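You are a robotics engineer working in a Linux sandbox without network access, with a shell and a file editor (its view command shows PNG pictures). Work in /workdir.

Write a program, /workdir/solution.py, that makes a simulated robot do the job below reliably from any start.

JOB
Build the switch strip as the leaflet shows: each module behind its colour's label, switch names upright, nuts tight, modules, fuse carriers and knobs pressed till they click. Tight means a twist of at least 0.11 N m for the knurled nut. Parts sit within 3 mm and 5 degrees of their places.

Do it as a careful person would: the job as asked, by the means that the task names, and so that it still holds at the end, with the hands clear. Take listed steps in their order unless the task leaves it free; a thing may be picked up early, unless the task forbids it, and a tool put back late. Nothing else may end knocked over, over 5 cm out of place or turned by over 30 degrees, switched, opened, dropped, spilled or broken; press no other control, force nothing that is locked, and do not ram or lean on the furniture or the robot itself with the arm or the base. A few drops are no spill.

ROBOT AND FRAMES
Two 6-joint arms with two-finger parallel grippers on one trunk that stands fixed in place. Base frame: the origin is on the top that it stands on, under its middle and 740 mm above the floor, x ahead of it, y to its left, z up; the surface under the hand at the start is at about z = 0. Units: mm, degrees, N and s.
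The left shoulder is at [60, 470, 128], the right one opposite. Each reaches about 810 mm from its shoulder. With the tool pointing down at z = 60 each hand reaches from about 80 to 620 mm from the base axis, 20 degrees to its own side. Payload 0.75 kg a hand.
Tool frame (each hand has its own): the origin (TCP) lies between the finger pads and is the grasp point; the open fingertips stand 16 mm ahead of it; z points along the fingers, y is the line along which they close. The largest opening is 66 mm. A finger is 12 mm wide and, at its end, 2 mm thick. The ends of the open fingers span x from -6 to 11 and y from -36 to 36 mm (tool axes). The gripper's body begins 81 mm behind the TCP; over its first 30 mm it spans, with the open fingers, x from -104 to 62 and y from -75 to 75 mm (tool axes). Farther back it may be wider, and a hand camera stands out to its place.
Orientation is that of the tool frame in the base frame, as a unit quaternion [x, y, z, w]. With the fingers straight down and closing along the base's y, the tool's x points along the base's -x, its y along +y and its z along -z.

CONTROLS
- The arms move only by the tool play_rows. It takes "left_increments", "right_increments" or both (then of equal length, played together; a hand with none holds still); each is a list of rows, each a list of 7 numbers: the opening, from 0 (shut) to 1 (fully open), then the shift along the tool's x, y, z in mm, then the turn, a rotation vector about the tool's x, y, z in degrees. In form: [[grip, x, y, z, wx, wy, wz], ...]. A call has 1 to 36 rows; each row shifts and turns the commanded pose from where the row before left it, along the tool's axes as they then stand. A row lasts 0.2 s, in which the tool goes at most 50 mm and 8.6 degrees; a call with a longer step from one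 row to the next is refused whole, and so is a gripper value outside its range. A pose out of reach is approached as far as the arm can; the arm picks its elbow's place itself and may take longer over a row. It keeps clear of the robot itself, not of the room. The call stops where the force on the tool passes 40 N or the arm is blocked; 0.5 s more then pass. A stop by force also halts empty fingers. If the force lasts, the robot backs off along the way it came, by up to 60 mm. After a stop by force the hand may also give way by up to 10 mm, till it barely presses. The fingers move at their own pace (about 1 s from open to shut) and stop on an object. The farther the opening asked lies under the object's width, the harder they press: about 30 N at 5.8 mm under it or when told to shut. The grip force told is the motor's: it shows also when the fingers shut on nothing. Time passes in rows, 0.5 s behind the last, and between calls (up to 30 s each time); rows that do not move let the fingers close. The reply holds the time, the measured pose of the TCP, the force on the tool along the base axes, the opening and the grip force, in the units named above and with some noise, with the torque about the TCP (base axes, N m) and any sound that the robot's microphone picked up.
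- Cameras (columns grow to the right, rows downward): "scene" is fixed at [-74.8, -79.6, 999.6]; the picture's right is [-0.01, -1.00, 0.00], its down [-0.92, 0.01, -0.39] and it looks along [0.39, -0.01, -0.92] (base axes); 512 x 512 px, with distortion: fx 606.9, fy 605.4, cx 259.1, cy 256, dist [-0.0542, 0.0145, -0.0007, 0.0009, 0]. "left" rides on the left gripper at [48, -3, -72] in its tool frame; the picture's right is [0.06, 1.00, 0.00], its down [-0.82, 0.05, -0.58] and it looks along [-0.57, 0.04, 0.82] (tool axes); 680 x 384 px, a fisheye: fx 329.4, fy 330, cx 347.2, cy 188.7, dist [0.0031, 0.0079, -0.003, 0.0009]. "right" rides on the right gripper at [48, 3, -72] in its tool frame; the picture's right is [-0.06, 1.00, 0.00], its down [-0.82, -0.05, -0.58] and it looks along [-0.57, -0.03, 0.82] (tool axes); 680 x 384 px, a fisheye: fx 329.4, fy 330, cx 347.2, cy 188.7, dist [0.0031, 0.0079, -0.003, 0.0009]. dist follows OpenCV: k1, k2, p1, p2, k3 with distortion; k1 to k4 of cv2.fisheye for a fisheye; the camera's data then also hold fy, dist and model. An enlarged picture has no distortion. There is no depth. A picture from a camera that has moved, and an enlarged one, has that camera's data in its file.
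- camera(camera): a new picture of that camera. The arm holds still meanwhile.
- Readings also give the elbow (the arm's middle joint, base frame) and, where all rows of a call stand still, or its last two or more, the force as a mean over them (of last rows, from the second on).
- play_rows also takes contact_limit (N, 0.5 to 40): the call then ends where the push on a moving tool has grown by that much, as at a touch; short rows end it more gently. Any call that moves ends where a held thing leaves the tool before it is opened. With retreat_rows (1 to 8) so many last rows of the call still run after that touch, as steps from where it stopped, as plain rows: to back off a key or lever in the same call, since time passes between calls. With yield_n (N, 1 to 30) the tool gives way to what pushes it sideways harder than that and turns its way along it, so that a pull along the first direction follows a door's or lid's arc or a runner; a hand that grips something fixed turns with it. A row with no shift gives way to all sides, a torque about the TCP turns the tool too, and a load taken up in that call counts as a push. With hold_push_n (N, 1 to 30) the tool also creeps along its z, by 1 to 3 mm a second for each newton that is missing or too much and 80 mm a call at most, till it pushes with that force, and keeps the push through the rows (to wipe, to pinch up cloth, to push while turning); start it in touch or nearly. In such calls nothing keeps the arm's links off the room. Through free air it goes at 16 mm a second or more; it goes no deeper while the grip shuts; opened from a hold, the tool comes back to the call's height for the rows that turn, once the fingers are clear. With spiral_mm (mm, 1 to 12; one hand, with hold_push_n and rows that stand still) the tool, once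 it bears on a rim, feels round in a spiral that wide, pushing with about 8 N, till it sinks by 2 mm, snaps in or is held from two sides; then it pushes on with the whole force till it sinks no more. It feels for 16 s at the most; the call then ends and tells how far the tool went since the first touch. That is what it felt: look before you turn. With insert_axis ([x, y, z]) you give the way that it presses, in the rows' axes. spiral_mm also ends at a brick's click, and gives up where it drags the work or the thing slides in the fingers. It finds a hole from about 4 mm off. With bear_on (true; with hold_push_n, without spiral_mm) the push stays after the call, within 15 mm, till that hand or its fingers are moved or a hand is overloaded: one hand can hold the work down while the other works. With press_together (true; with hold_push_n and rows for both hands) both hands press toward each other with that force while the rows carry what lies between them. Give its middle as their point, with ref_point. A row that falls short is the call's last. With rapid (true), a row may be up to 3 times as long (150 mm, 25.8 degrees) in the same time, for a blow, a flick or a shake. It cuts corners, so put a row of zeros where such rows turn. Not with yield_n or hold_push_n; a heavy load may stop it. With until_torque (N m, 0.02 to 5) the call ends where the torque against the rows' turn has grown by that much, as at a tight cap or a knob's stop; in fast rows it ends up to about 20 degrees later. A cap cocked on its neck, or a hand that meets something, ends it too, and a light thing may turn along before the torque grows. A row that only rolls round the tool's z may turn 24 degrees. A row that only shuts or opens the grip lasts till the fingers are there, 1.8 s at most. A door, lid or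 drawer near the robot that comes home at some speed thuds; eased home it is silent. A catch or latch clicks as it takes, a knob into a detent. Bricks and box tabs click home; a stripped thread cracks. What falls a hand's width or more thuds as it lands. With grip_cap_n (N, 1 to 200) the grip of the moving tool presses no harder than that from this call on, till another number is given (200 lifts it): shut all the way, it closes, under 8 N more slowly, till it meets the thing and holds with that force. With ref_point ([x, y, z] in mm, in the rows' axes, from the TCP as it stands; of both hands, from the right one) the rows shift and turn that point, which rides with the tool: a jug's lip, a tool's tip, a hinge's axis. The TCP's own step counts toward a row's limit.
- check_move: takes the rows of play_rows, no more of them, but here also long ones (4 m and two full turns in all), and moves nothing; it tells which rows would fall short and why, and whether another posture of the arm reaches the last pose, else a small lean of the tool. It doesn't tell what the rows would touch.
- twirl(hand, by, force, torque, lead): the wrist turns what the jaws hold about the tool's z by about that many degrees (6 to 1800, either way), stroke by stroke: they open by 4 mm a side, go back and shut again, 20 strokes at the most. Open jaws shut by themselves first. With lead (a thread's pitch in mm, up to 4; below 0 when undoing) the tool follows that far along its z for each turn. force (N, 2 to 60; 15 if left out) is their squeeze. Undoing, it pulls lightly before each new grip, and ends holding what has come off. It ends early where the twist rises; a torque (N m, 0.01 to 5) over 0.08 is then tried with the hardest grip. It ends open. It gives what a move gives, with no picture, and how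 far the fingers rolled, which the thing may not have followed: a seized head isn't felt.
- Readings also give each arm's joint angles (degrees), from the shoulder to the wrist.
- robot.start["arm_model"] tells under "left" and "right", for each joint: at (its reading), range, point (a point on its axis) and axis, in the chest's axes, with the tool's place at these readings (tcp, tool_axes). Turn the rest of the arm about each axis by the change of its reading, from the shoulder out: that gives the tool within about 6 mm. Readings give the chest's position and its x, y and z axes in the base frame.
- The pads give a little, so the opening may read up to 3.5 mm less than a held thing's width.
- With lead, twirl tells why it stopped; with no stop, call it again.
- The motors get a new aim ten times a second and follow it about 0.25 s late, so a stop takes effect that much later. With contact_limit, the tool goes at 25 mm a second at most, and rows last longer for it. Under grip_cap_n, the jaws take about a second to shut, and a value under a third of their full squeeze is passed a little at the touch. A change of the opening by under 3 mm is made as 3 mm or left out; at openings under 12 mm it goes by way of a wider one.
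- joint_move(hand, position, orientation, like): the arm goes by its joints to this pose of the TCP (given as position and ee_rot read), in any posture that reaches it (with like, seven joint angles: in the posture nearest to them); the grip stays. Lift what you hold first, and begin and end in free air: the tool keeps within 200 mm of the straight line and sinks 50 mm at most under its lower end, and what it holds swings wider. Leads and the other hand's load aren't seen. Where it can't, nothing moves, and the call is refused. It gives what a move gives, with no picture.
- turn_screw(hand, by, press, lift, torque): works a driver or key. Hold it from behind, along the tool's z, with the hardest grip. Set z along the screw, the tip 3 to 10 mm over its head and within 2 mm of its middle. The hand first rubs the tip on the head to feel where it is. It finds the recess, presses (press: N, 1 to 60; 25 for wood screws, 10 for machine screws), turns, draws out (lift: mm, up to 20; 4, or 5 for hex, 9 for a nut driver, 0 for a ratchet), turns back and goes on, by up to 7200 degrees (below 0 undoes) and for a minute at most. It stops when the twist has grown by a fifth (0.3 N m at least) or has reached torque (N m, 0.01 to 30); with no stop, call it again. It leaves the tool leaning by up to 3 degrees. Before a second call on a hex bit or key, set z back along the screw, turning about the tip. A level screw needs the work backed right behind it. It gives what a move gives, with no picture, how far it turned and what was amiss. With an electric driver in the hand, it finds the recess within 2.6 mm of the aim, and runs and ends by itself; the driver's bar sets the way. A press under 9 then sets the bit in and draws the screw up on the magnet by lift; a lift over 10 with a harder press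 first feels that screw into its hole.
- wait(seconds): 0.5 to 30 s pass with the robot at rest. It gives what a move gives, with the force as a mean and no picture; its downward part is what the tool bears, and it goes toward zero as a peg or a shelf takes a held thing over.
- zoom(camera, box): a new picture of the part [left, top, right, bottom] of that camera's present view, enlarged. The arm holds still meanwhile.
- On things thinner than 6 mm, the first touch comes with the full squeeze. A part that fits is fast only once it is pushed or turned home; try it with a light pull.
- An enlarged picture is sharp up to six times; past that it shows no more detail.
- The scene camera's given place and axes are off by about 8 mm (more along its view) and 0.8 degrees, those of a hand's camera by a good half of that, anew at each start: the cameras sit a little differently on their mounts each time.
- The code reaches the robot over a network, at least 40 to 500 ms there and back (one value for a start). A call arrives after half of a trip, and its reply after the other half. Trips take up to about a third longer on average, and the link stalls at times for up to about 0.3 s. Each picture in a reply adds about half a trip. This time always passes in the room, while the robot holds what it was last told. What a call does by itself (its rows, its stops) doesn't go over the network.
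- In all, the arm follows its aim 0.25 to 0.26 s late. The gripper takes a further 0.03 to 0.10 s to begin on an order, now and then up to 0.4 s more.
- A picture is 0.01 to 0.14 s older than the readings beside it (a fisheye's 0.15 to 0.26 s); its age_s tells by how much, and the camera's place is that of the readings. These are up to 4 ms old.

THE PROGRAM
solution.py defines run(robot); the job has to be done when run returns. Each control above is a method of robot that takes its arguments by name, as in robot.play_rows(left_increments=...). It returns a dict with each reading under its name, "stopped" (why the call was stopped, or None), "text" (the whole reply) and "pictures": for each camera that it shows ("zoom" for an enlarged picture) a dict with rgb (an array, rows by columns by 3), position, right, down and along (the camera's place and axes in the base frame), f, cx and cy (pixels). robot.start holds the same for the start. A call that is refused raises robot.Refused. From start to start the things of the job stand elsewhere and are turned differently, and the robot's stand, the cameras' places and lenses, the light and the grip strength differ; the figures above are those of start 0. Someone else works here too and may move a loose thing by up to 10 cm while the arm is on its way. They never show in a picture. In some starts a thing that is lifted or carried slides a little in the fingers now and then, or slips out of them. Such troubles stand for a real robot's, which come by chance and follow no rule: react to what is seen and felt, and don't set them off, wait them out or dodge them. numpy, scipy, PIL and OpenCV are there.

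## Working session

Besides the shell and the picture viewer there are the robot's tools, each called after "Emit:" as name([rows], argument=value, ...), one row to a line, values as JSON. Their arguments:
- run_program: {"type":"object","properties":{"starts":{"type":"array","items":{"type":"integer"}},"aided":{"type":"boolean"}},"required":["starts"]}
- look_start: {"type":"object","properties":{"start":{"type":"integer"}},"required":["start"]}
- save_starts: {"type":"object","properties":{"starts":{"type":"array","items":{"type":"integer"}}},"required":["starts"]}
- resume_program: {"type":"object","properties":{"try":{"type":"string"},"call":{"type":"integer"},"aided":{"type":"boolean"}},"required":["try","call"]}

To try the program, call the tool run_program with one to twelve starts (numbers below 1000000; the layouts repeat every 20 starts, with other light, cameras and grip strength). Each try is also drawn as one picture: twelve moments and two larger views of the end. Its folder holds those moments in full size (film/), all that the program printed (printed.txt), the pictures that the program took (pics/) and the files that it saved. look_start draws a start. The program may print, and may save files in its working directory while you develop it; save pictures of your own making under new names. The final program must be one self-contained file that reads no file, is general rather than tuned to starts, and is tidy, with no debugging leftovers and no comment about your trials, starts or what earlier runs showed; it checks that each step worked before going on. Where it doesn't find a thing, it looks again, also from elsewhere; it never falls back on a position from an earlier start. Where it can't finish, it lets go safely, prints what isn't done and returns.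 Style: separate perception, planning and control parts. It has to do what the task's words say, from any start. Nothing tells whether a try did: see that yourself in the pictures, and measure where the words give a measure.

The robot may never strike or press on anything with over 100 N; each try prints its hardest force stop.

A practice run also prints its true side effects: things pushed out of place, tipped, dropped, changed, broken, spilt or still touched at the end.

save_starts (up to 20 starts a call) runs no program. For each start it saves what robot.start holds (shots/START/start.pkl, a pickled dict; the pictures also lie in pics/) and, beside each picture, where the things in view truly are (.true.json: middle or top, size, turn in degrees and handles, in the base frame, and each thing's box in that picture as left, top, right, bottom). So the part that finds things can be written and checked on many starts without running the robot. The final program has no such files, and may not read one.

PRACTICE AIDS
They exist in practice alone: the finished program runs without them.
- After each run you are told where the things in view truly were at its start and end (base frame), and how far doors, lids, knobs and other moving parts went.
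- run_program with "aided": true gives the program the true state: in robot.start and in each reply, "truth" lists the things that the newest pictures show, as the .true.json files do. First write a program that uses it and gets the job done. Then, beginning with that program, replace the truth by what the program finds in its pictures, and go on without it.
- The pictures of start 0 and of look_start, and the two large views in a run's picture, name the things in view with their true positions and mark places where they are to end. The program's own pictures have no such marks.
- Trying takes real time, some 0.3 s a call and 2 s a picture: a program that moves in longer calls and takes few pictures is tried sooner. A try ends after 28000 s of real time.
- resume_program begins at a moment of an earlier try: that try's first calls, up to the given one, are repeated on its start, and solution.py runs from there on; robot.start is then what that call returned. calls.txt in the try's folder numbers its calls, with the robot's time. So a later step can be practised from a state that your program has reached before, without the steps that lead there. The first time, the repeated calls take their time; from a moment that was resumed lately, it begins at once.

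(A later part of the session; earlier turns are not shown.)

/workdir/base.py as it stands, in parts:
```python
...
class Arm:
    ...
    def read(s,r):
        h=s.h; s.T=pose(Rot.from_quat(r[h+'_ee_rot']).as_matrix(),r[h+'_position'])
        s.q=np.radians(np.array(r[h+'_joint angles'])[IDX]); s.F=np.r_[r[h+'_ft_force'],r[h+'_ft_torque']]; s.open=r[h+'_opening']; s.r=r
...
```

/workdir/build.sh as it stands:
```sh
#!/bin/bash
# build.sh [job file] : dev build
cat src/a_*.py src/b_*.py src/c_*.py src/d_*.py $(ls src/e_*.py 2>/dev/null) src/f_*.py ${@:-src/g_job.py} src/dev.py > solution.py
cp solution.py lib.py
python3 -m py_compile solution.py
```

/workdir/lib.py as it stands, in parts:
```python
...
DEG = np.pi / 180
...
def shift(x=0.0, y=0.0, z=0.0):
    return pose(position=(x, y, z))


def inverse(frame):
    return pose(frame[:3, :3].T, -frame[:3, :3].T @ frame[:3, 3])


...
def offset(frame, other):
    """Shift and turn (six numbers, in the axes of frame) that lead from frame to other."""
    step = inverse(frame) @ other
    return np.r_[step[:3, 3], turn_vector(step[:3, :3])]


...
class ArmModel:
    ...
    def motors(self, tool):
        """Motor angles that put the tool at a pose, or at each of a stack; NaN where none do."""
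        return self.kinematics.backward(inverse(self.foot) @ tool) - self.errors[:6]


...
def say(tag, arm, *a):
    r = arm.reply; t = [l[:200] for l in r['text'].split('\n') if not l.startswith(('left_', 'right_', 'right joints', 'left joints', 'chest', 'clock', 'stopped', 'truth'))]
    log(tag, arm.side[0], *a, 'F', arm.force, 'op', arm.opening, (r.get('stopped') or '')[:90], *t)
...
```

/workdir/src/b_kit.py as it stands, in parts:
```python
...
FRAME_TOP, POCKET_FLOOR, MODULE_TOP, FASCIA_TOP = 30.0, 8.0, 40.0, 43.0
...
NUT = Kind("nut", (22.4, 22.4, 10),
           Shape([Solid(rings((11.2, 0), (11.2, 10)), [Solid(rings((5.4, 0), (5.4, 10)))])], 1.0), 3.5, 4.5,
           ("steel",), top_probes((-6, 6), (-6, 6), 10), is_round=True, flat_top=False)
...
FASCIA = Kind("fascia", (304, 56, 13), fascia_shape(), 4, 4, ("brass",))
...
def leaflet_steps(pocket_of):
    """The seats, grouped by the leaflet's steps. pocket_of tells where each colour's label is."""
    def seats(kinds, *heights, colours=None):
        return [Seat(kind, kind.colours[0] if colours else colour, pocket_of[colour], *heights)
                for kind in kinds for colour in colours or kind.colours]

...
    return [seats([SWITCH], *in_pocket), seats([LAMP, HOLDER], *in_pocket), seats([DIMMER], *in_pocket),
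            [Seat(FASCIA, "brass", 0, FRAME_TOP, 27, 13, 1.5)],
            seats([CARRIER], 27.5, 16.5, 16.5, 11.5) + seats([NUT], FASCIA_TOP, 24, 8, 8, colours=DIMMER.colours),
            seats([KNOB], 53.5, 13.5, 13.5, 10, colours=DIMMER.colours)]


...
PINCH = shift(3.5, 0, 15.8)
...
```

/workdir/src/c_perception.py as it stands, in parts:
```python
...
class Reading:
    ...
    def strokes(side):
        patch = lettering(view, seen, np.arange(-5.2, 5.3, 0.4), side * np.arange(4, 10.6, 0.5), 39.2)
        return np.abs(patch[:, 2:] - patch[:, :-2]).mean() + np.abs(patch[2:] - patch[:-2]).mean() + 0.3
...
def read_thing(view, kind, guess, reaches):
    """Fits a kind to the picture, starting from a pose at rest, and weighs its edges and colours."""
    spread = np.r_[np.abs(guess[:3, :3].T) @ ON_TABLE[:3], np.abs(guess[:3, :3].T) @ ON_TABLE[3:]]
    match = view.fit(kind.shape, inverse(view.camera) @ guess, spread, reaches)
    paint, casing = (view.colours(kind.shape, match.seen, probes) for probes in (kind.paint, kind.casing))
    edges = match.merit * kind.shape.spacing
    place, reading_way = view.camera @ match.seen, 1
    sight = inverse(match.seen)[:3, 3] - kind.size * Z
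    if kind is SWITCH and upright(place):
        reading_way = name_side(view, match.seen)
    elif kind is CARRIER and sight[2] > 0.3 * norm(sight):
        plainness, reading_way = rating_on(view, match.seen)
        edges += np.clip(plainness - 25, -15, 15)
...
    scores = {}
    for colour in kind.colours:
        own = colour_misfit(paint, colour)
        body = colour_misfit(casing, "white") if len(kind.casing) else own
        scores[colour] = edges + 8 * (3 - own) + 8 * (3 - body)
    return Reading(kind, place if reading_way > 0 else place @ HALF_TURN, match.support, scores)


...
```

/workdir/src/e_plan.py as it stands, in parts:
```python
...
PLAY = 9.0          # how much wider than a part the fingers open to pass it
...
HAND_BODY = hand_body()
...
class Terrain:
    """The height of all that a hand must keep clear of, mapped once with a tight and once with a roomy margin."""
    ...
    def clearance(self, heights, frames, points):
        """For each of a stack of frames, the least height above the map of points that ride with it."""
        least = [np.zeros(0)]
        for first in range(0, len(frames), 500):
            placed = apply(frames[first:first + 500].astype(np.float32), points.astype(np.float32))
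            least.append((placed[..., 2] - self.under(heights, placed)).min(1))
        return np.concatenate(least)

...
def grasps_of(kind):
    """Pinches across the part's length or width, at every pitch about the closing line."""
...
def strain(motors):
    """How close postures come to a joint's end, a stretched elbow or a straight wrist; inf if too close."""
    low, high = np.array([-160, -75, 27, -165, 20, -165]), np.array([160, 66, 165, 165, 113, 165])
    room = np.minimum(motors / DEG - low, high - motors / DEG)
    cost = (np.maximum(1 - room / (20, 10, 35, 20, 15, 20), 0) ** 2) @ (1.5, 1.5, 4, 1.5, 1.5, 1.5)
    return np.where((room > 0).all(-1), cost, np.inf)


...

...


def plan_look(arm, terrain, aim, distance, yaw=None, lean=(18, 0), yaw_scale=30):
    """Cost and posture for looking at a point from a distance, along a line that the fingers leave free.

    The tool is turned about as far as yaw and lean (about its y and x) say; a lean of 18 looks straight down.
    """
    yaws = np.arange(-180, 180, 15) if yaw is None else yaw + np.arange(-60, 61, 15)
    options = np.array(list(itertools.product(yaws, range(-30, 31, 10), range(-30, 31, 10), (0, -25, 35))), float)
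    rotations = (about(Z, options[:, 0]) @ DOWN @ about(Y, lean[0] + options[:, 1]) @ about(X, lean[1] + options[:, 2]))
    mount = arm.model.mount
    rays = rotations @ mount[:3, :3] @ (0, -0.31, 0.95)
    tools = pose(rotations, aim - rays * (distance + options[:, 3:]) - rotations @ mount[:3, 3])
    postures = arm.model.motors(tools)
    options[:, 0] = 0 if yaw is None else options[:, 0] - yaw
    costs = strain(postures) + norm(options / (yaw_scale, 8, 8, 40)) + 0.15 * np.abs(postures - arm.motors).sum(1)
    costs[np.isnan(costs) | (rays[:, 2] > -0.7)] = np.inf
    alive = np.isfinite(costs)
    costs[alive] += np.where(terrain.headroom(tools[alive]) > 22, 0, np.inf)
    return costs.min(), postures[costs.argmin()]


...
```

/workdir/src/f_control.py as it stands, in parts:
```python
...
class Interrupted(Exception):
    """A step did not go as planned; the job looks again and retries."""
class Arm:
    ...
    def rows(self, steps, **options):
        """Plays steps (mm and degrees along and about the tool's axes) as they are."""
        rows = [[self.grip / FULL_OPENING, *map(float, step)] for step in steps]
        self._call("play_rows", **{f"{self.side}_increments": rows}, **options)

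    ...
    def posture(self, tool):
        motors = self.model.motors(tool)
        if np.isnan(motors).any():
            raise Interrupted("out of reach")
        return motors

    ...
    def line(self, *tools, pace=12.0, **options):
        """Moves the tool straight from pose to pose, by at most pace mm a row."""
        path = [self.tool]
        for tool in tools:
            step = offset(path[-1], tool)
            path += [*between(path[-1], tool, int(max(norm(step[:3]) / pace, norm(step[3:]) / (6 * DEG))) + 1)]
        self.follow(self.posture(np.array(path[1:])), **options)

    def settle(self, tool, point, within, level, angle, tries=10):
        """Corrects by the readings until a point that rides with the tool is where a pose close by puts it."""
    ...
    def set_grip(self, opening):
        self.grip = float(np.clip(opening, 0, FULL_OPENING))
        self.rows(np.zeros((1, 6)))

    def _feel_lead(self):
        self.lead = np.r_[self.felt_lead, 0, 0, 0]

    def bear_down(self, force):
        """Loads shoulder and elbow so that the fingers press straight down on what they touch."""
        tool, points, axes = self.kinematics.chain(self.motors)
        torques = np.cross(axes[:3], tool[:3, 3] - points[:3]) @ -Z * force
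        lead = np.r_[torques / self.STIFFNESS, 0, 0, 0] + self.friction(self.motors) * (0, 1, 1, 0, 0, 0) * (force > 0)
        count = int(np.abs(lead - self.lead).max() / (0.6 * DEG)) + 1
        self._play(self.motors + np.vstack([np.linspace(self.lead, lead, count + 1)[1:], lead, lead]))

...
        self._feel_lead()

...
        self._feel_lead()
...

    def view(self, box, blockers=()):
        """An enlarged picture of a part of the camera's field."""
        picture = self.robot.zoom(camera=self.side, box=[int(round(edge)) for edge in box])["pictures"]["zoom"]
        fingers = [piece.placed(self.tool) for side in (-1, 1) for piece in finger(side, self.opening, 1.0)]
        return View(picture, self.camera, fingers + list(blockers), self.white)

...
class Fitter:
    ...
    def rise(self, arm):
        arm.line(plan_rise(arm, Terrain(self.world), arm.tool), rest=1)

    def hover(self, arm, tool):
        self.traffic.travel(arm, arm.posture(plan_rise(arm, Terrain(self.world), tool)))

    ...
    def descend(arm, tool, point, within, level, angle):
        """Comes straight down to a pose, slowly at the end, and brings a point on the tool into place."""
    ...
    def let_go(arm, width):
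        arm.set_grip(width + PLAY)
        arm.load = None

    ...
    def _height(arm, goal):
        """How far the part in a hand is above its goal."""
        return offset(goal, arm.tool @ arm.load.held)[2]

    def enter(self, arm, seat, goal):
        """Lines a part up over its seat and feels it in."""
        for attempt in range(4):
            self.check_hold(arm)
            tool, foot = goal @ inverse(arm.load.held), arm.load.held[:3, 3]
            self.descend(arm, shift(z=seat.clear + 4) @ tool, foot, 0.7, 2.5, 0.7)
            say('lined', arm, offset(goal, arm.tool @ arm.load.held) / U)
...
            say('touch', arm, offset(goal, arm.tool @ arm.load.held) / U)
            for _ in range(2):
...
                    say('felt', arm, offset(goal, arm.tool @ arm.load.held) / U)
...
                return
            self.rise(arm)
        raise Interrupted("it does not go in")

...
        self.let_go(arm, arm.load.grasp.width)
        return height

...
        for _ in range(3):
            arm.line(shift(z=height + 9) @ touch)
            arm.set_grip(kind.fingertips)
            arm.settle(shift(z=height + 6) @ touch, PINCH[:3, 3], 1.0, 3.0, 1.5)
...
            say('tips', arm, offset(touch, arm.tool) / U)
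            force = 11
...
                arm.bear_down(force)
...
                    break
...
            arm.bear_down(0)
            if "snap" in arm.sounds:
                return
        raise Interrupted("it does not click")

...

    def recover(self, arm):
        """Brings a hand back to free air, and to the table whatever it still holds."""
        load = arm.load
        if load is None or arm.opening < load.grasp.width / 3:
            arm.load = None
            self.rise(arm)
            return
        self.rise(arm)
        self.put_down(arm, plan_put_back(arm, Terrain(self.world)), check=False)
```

```bash
cd /workdir
python3 - <<'EOF'
s=open('src/f_control.py').read()
old=s[s.index("    def feel_in(self"):s.index("    def view(self, box")]
s=s.replace(old,'''    def feel_in(self, width):
        """Bears lightly along the fingers and feels round in a spiral until what they hold sinks into its hole."""
        self.rows(np.zeros((2, 6)), hold_push_n=3, spiral_mm=width)
        self._feel_lead()

    def roll(self, angle, pace, **options):
        """Turns the last joint to an angle, by at most pace degrees a row. Tells whether it got there."""
        way = (angle - self.motors[5]) / DEG
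        count = min(int(abs(way) / pace) + 1, 36)
        self.rows(np.tile((0, 0, 0, 0, 0, np.clip(way / count, -pace, pace)), (count, 1)), **options)
        self._feel_lead()
        return not self.reply["stopped"]

''')
old=s[s.index("            arm.line(shift(z=seat.entry - 4) @ tool, pace=2)"):s.index("    def recover(self, arm):")]
s=s.replace(old,'''            arm.line(shift(z=seat.entry - 3) @ tool, pace=2)
            say('touch', arm, offset(goal, arm.tool @ arm.load.held) / U)
            for _ in range(2):
                if self._height(arm, goal) > seat.lodged:
                    arm.feel_in(4 + attempt)
                    say('felt', arm, offset(goal, arm.tool @ arm.load.held) / U)
            if self._height(arm, goal) <= seat.lodged:
                return
            self.rise(arm)
        raise Interrupted("it does not go in")

    def release(self, arm, goal):
        """Takes the weight off a part that sits in its seat and lets go. Gives its height above the goal."""
        arm.line(arm.tool, rest=1)
        height = self._height(arm, goal)
        self.let_go(arm, arm.load.grasp.width)
        return height

    def press_home(self, arm, kind, touch, height):
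        """Presses with the fingertips until a click is heard. touch: where they are once the part is home."""
        for _ in range(3):
            arm.line(shift(z=height + 9) @ touch)
            arm.set_grip(kind.fingertips)
            arm.settle(shift(z=height + 6) @ touch, PINCH[:3, 3], 1.0, 3.0, 1.5)
            arm.line(shift(z=min(height, 5) - 2) @ touch, pace=2)
            say('tips', arm, offset(touch, arm.tool) / U)
            force = 11
            while force < 30:
                arm.bear_down(force)
                say(f'bear{force:.0f}', arm, offset(touch, arm.tool) / U)
                if "snap" in arm.sounds or arm.force[2] > 31:
                    break
                force += np.clip((34 - arm.force[2]) / 2.5, 1, 4)
            arm.bear_down(0)
            if "snap" in arm.sounds:
                return
        raise Interrupted("it does not click")

    def tighten(self, seat):
        """Runs a nut down its thread, stroke by stroke, until it resists."""
        place = self.world.strip @ seat.place
        arm, tool, end = plan_strokes(self.traffic.arms, Terrain(self.world), place)
        height, start = 6.0, arm.posture(tool)[5]
        self.hover(arm, shift(z=20) @ tool)
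        arm.set_grip(NUT.size[0] + PLAY)
        for _ in range(12):
            self.descend(arm, shift(z=height + 1.5) @ tool, Z * PINCH[2, 3], 0.8, 1.3, 1.5)
            arm.set_grip(0)
            say('grip', arm, offset(tool, arm.tool) / U, arm.reply[arm.side + '_ft_torque'])
            free = arm.roll(end, 8.5, until_torque=0.17)
            say('stroke', arm, offset(tool, arm.tool)[:3], round((arm.motors[5] - start) / DEG), arm.reply[arm.side + '_ft_torque'], [(t['centre'], t['yaw']) for t in arm.reply.get('truth', []) if 'nut' in t['name'] and t['centre'][2] > 30])
            height = max(height - (arm.motors[5] - start) / (360 * DEG) * 1.0, 0)
            self.let_go(arm, NUT.size[0])
            arm.roll(start, 20)
        self.rise(arm)

    def fit(self, arm, seat, goal):
        kind, grasp = seat.kind, arm.load.grasp
        self.hover(arm, goal @ inverse(arm.load.held))
        arm.sounds.clear()
        self.enter(arm, seat, goal)
        height = self.release(arm, goal)
        if kind not in (FASCIA, NUT):
            self.press_home(arm, kind, shift(z=kind.size[2] - kind.collar) @ goal @ grasp.tool, height)
        seat.filled = True
        self.rise(arm)
        if kind is NUT:
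            self.tighten(seat)

''')
open('src/f_control.py','w').write(s)

s=open('src/e_plan.py').read()
s=s.replace('''def plan_look(''','''def plan_strokes(arms, terrain, place):
    """The arm that turns a nut best, the tool's pose where a stroke begins, and the last joint's angle at its end."""
    tool = place @ next(grasp.tool for grasp in grasps_of(NUT) if grasp.fits)
    arm = min(arms, key=lambda one: np.nan_to_num(strain(one.model.motors(tool) * (1, 1, 1, 1, 1, 0))))
    postures = np.tile(arm.model.motors(tool), (31, 1))
    postures[:, 5] = np.linspace(-150, 150, 31) * DEG
    free = terrain.clearance(terrain.roomy, arm.model.tool(postures), HAND_BODY) > 10
    stroke = max(np.split(postures, np.flatnonzero(~free)), key=len)[1:]
    return arm, arm.model.tool(stroke[0]), stroke[-1, 5]


def plan_look(''')
open('src/e_plan.py','w').write(s)

s=open('src/b_kit.py').read()
s=s.replace("in_pocket = POCKET_FLOOR, 22, 22, 14","in_pocket = POCKET_FLOOR, 22, 22, 16").replace("27.5, 16.5, 16.5, 11)","27.5, 16.5, 16.5, 11.5)").replace("FASCIA_TOP, 24, 10, 12,","FASCIA_TOP, 24, 8, 8,")
open('src/b_kit.py','w').write(s)

s=open('src/c_perception.py').read()
s=s.replace('''    scores = {}
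    for colour in kind.colours:''','''    # Parts seldom stand on their heads, and a knob looks much the same either way up.
    edges -= 25 * (place[2, 2] < -0.9)
    scores = {}
    for colour in kind.colours:''')
open('src/c_perception.py','w').write(s)
EOF
echo "026_start20 551" > resume.txt; ./build.sh
```

```text
(no output)
```

Emit:
resume_program(try="026_start20", call=551, aided=true)

```text
start 20: the program ran to its end; ended at 2053 s after 286 calls; force stops 0; side effects: none; picture: runs/028_start20/film.png
truly, at the start (base frame, mm): brass fascia middle [446.0, -132.0, 7.0], turned -89.0 degrees; red switch module middle [432.0, -339.0, 20.0], turned -100.0 degrees; yellow switch module middle [363.0, 101.0, 20.0], turned -115.0 degrees; blue switch module middle [139.0, 102.0, 20.0], turned -93.0 degrees; green switch module middle [254.0, 78.0, 20.0], turned -85.0 degrees; white pilot lamp middle [327.0, -411.0, 12.0], turned 113.0 degrees; orange fuse holder middle [284.0, 201.0, 12.0], turned 50.0 degrees; brown fuse holder middle [206.0, -229.0, 12.0], turned -44.0 degrees; black dimmer module middle [138.0, -285.0, 30.0], turned -119.0 degrees; teal dimmer module middle [415.0, 177.0, 12.0], turned -7.0 degrees; orange fuse carrier middle [311.0, -299.0, 14.0], turned -55.0 degrees; brown fuse carrier middle [298.0, -228.0, 14.0], turned -125.0 degrees; knurled nut middle [287.0, -6.0, 5.0], turned -113.0 degrees; knurled nut middle [293.0, -75.0, 5.0], turned -108.0 degrees; dimmer knob middle [292.0, -156.0, 9.0], turned -111.0 degrees; dimmer knob middle [231.0, 2.0, 9.0], turned -82.0 degrees
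truly, at the end (base frame, mm): brass fascia middle [350.0, -100.0, 37.0], turned -90.0 degrees; red switch module middle [350.0, -16.0, 29.0], turned -90.0 degrees; yellow switch module middle [350.0, -44.0, 28.0], turned -90.0 degrees; blue switch module middle [350.0, -156.0, 28.0], turned -90.0 degrees; green switch module middle [350.0, -184.0, 28.0], turned -90.0 degrees; white pilot lamp middle [350.0, -100.0, 28.0], turned 90.0 degrees; orange fuse holder middle [350.0, -72.0, 26.0], turned -90.0 degrees; brown fuse holder middle [350.0, -128.0, 26.0], turned -90.0 degrees; black dimmer module middle [350.0, 30.0, 38.0], turned 90.0 degrees; teal dimmer module middle [350.0, -230.0, 38.0], turned -90.0 degrees; orange fuse carrier middle [350.0, -72.0, 42.0], turned -89.0 degrees; brown fuse carrier middle [350.0, -128.0, 43.0], turned -90.0 degrees; knurled nut middle [350.0, -230.0, 48.0], turned -73.0 degrees; dimmer knob middle [350.0, -230.0, 66.0], turned 5.0 degrees; dimmer knob middle [350.0, 30.0, 66.0], turned 85.0 degrees; leaflet middle [608.0, -76.0, 133.0], turned -86.0 degrees
steel nut at -130 mm: the hand does not come to its place
cpu 8
```

```bash
cd /workdir; cat > tmp/t.sh <<'EOF'
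#!/bin/bash
# t.sh RUN [grep pattern] 
r=${1:-$(ls runs | tail -1)}
sed 's/stopped in row [0-9]* ([a-z]* hand): //; s/the [a-z]* tool went since the first touch//; s/, or is held from two sides; the com//' runs/$r/text.txt | grep -E "${2:-.}" | cut -c1-${3:-200}
EOF
chmod +x tmp/t.sh; tmp/t.sh "" . 230
```

```text
 551 checkpoint
 562 == steel nut at -130 mm fit 3.6 r [291.6 -78.6   4.9] [350.9  25.3  43. ] pitch 0 F [-2.1 -2.5  1.9] op 65.9 
 564 relocate 0.71 [ 0.3  0.1 -0.1  0.1 -0.1 -0.2] {'steel': 31}
 570 shut r [-0.9  0.8 -0.1 -0.2 -0.1  0.3] F [ 6.3  9.2 -1. ] op 21.4 
 573 held 0.85 [-1.6 -0.   0.4 -0.3  1.9 -0. ]
 579 lined r [-0.3 -0.4 28.  -0.2  0.  -0.2] F [10.6 17.6  0.9] op 21.4 
 580 touch r [-0.1  0.4  6.5 -0.1 -0.1 -0.1] F [-1.5 -2.7  4.1] op 21.4 
 590 grip l [-0.4 -0.4 -7.   0.  -0.1 -0.4] [0.07, 0.13, 0.03] F [-0.2  1.2  2.9] op 21.4 
 591 stroke l [-0.   1.  -5.9] 290 [0.0, 0.0, 0.08] [([350.0, 30.0, 54.0], 81.0)] F [ 0.7 -1.4  3.4] op 21.4 
 597 grip l [ 0.3  0.1 -5.8  0.1  0.4 -1. ] [0.13, 0.07, -0.03] F [  8.1 -12.1  -0.4] op 21.8 
 598 stroke l [-0.6  0.3 -5.5] 290 [0.05, 0.11, 0.13] [([350.0, 31.0, 53.0], 150.0)] F [ 3.7 -7.6  0. ] op 21.8 
 605 grip l [ 0.8  0.1 -5.6  0.  -0.1 -0.7] [0.05, 0.08, 0.09] F [  9.5 -12.5  -0. ] op 21.4 
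 606 stroke l [ 0.5 -0.9 -5.2] 289 [-0.23, -0.2, 0.07] [([350.0, 30.0, 52.0], -139.0)] F [ 2.8 -4.5  0.6] op 21.4 
 611 grip l [-0.3 -0.3 -6.3  0.1  0.4 -1.1] [0.07, 0.12, -0.06] F [  8.7 -12.6  -0.2] op 21.4 
 612 stroke l [-0.6  0.2 -6.2] 289 [-0.09, -0.05, 0.14] [([350.0, 31.0, 52.0], -68.0)] F [-0.5 -2.5 -1.3] op 21.4 
 618 grip l [-0.5 -0.1 -4.1 -0.1 -0.1 -0.8] [-0.14, -0.03, -0.1] F [-6.7 10.1  0.2] op 21.8 
 619 stroke l [ 0.7 -0.3 -3.3] 289 [-0.03, 0.17, 0.11] [([350.0, 29.0, 51.0], 2.0)] F [-3.7  6.3  0.3] op 21.8 
 626 grip l [-0.2 -0.3 -5.   0.3  0.1 -0.8] [-0.08, 0.04, -0.08] F [ 4.5 -4.8 -0.8] op 21.8 
 627 stroke l [ 0.2  0.7 -5. ] 290 [0.06, 0.21, 0.12] [([350.0, 30.0, 51.0], 72.0)] F [ 5.2 -7.  -0.3] op 21.4 
 633 grip l [-0.6 -0.4 -2.1 -0.2 -0.1 -0.9] [-0.04, 0.12, -0.08] F [ 0.7 -1.8 -1.3] op 21.4 
 634 stroke l [-0.3  0.4 -2.1] 289 [0.05, 0.11, 0.09] [([350.0, 30.0, 51.0], 141.0)] F [-4.5  5.9 -2.7] op 21.4 
 639 grip l [-0.7 -0.2 -0.2  0.1 -0.1 -0.4] [0.0, -0.1, 0.02] F [ 2.5 -2.   4. ] op 21.8 
 640 stroke l [-1.1 -1.7  0.5] 226 [-0.05, -0.09, -0.22] [([350.0, 30.0, 50.0], -63.0)] F [0.8 2.7 0.1] op 21.4 the torque grew by the amount asked; the commanded pose is 
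 646 grip l [-0.1  0.1 -0.9 -0.1 -0.3 -0.6] [-0.05, -0.13, 0.08] F [-0.8  2.1 -1.8] op 21.8 
 647 stroke l [ 7.2 12.3 -2.5] 70 [-0.05, -0.11, -0.1] [([351.0, 30.0, 50.0], -64.0)] F [-3.2  5.2 -1.4] op 0.0 the held thing left the tool; the commanded pose is now the 
 660 !!!! steel nut at -130 mm the hand does not come to its place
 661 checkpoint
 666 == steel nut at +130 mm fit 0.0 r [286.9  -9.3   4.8] [ 345.9 -234.7   43. ] pitch 0 F [0.1 0.8 2.7] op 65.5 
 669 relocate 0.76 [-0.1  0.4 -0.7 -0.6 -0.   0.1] {'steel': 67}
 673 shut r [ 0.2 -0.9 -0.6  0.4 -0.  -0.1] F [0.8 2.9 3.9] op 21.4 
 677 held 0.85 [ 0.  -0.4  0.2 -1.4  0.4  0.6]
 679 lined r [-0.4  0.2 26.6  0.  -0.1 -0.1] F [1.9 1.  2.8] op 21.4 
 680 touch r [-0.2 -0.2  6.2 -0.1 -0.  -0. ] F [1.  0.7 2.9] op 21.4 
 689 grip r [ 0.2 -0.3 -7.3  0.1  0.  -0. ] [0.04, 0.06, -0.07] F [2.1 0.4 4.1] op 21.8 
 690 stroke r [-0.1 -0.3 -6.6] 289 [0.08, -0.04, 0.1] [([350.0, -230.0, 54.0], 75.0), ([350.0, 30.0, 50.0], -63.0)] F [-0.2  0.2 -1.7] op 21.8 
 696 grip r [ 0.1  0.3 -6.4 -0.3  0.  -0.8] [0.05, -0.11, -0.14] F [-6.5 -4.   0.3] op 21.4 
 697 stroke r [ 0.3 -0.4 -5.8] 289 [-0.06, 0.11, 0.1] [([350.0, -230.0, 53.0], 146.0), ([350.0, 30.0, 50.0], -63.0)] F [-1.5 -0.4 -0.1] op 21.4 
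 703 grip r [-0.7  0.2 -6.1  0.3  0.2 -0.7] [-0.07, 0.15, -0.11] F [ 7.3  6.8 -0.5] op 21.8 
 704 stroke r [-1.1  0.9 -6.2] 289 [-0.08, 0.04, 0.16] [([349.0, -230.0, 52.0], -145.0), ([350.0, 30.0, 50.0], -63.0)] F [ 3.5  2.9 -0.2] op 21.8 
 712 grip r [-0.7  0.2 -4.7 -0.1 -0.3 -1.1] [-0.09, 0.13, -0.17] F [ 7.9  5.6 -0.4] op 21.8 
 713 stroke r [-0.8 -0.3 -4.4] 290 [0.03, 0.08, 0.07] [([349.0, -230.0, 52.0], -74.0), ([350.0, 30.0, 50.0], -63.0)] F [ 5.9  4.  -0.5] op 21.8 
 720 grip r [-0.6  0.2 -4.8  0.3 -0.1 -0.9] [0.06, 0.03, -0.02] F [ 0.   0.2 -1.6] op 21.4 
 721 stroke r [ 0.1  0.1 -4.8] 289 [0.16, -0.06, 0.09] [([350.0, -230.0, 51.0], -4.0), ([350.0, 30.0, 50.0], -63.0)] F [-0.6  0.4 -4.1] op 21.4 
 728 grip r [-0.3 -0.5 -2.3 -0.1 -0.2 -1.2] [-0.15, 0.02, 0.03] F [2.  1.5 3.4] op 21.8 
 729 stroke r [-0.  -0.  -1.6] 290 [-0.02, -0.1, 0.14] [([350.0, -230.0, 51.0], 65.0), ([350.0, 30.0, 50.0], -63.0)] F [2.7 2.3 0.6] op 21.8 
 734 grip r [ 0.8 -0.5 -3.6  0.1 -0.1 -0.7] [-0.05, -0.06, 0.03] F [-2.  -0.8 -1.8] op 21.8 
 735 stroke r [ 0.7 -0.3 -3.5] 290 [-0.02, 0.05, 0.09] [([350.0, -230.0, 50.0], 135.0), ([350.0, 30.0, 50.0], -63.0)] F [-1.3 -1.  -3.8] op 21.8 
 739 grip r [-0.1 -0.1 -1.4 -0.1  0.2 -0.9] [-0.07, -0.12, -0.09] F [0.1 0.1 2.7] op 21.4 
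 740 stroke r [-1.  -0.6 -0.6] 214 [0.06, -0.21, -0.15] [([350.0, -230.0, 49.0], -72.0), ([350.0, 30.0, 50.0], -63.0)] F [-2.   0.4 -1.3] op 21.4 the torque grew by the amount asked; the commanded pose is
 746 grip r [ 0.1  0.1 -2.6  0.3  0.2 -0.7] [-0.07, -0.06, 0.06] F [-1.   0.4 -1.6] op 21.4 
 747 stroke r [ 9.3 10.3 -3.8] 60 [0.03, -0.09, -0.1] [([349.0, -230.0, 49.0], -73.0), ([349.0, 30.0, 50.0], -63.0)] F [-0.7 -0.3 -0.6] op 0.0 the held thing left the tool; the commanded pose is now the
 756 grip r [ 0.9  0.2 -1.4  0.4 -0.6  1. ] [-0.04, -0.04, 0.03] F [-6.9 -4.2  0.3] op 21.4 
 757 stroke r [10.8  9.3 -2.4] 38 [-0.02, -0.08, -0.03] [([349.0, -230.0, 49.0], -73.0), ([349.0, 30.0, 50.0], -63.0)] F [-0.8 -0.5  0. ] op 0.0 the held thing left the tool; the commanded pose is now the
 768 grip r [ 0.2 -0.1 -2.6  0.7  1.1 -0.1] [0.06, -0.01, -0.01] F [ 2.1 -0.2  2.2] op 21.4 
 769 stroke r [ 3.9  0.5 -2.6] 6 [-0.19, -0.04, -0.28] [([350.0, -230.0, 49.0], -73.0), ([350.0, 30.0, 50.0], -63.0)] F [ 2.7  1.6 -4.1] op 21.1 the torque grew by the amount asked; the commanded pose is 
 776 grip r [-0.4 -0.  -0.9 -0.1 -0.3 -0.9] [-0.08, -0.15, 0.02] F [-0.9  0.1 -1.5] op 21.4 
 777 stroke r [-0.5 -0.1 -0.8] 3 [0.05, -0.14, -0.2] [([350.0, -230.0, 49.0], -73.0), ([350.0, 30.0, 50.0], -63.0)] F [-1.9  0.4 -0.4] op 21.4 the torque grew by the amount asked; the commanded pose is 
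 780 checkpoint
 782 == brass knob at -130 mm fit 0.1 l [231.2  -0.9   9. ] [350.9  25.3  53.5] pitch 0 F [ 6.  -0.9  3.2] op 65.9 
 786 relocate 0.60 [ 0.4 -0.3 -0.1  0.1 -0.1 -2.8] {'brass': -1}
 792 shut l [ 1.2 -0.6 -0.3 -0.1 -0.3 -0.2] F [ 4.2 -8.  -0.8] op 25.7 
 796 held 0.93 [ 1.2 -0.2 -0.5 -0.4  0.1  0. ]
 800 lined l [ 0.1  0.1 17.5 -0.   0.  -0.4] F [ 0.6  0.5 -5. ] op 25.7 
 801 touch l [ 0.5  0.2  9.  -0.1  0.  -0.4] F [ 2.7 -2.2  3. ] op 25.7 
 806 tips l [ 0.4 -0.3 -4.8 -0.1  0.1 -0.1] F [ 2.5 -3.   8.7] op 12.1 
 807 bear11 l [ 0.3 -0.1 -3.4  0.   0.  -0. ] F [-5.1  7.8 16.7] op 12.1 
 808 bear15 l [-0.1  0.3 -2.6 -0.  -0.1 -0. ] F [-1.8  2.2 25.1] op 10.9  heard: snap
 810 checkpoint
 810 == brass knob at +130 mm fit 0.0 r [ 289.5 -159.4    9.1] [ 345.9 -234.7   53.5] pitch 0 F [ 0.   0.7 -4.7] op 65.5 
 813 relocate 0.87 [-0.5  0.3 -0.  -0.  -0.2  1.7] {'brass': 35}
 818 shut r [-0.3  0.5  0.5 -0.2  0.1 -0.1] F [-1.1  0.4  2.8] op 26.1 
 821 held 0.93 [-0.1 -0.1 -0.4 -0.3 -0.2  0.1]
 824 lined r [ 0.3  0.6 16.7  0.  -0.1  0.1] F [-0.1 -0.3 -4.6] op 26.1 
 825 touch r [ 0.1  0.2 10.5 -0.2  0.   0.1] F [1.1 0.7 3.2] op 26.1 
 826 felt r [-0.2 -0.7  3.4  1.1  0.4 -0.2] F [-0.8  0.8  6.1] op 26.1  : [0.6, 0.3, -0.9]
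 834 tips r [-0.2 -0.8 -4.4  0.1 -0.1  0.1] F [0.1 0.7 7.3] op 12.5 
 835 bear11 r [-0.1  0.  -2.8  0.1 -0.1  0.1] F [-1.8 -1.4 18. ] op 12.1  heard: snap
 837 checkpoint
```

```bash
cd /workdir && ls && wc -l src/* && cat build.sh
```

```text
__pycache__
base.py
build.sh
dims.py
e0.py
e1.py
e2.py
e3.py
e4.py
e5.py
e6.py
e7.py
e8.py
e_common.py
lib.py
mont.py
pics
resume.txt
runs
shots
solution.py
src
start0
tmp
vis.py
  194 src/a_geometry.py
  150 src/b_kit.py
  516 src/c_perception.py
  152 src/d_arm.py
   65 src/dev.py
  294 src/e_plan.py
  533 src/f_control.py
   93 src/g_job.py
 1997 total
#!/bin/bash
# build.sh [job file] : dev build
cat src/a_*.py src/b_*.py src/c_*.py src/d_*.py $(ls src/e_*.py 2>/dev/null) src/f_*.py ${@:-src/g_job.py} src/dev.py > solution.py
cp solution.py lib.py
python3 -m py_compile solution.py
```

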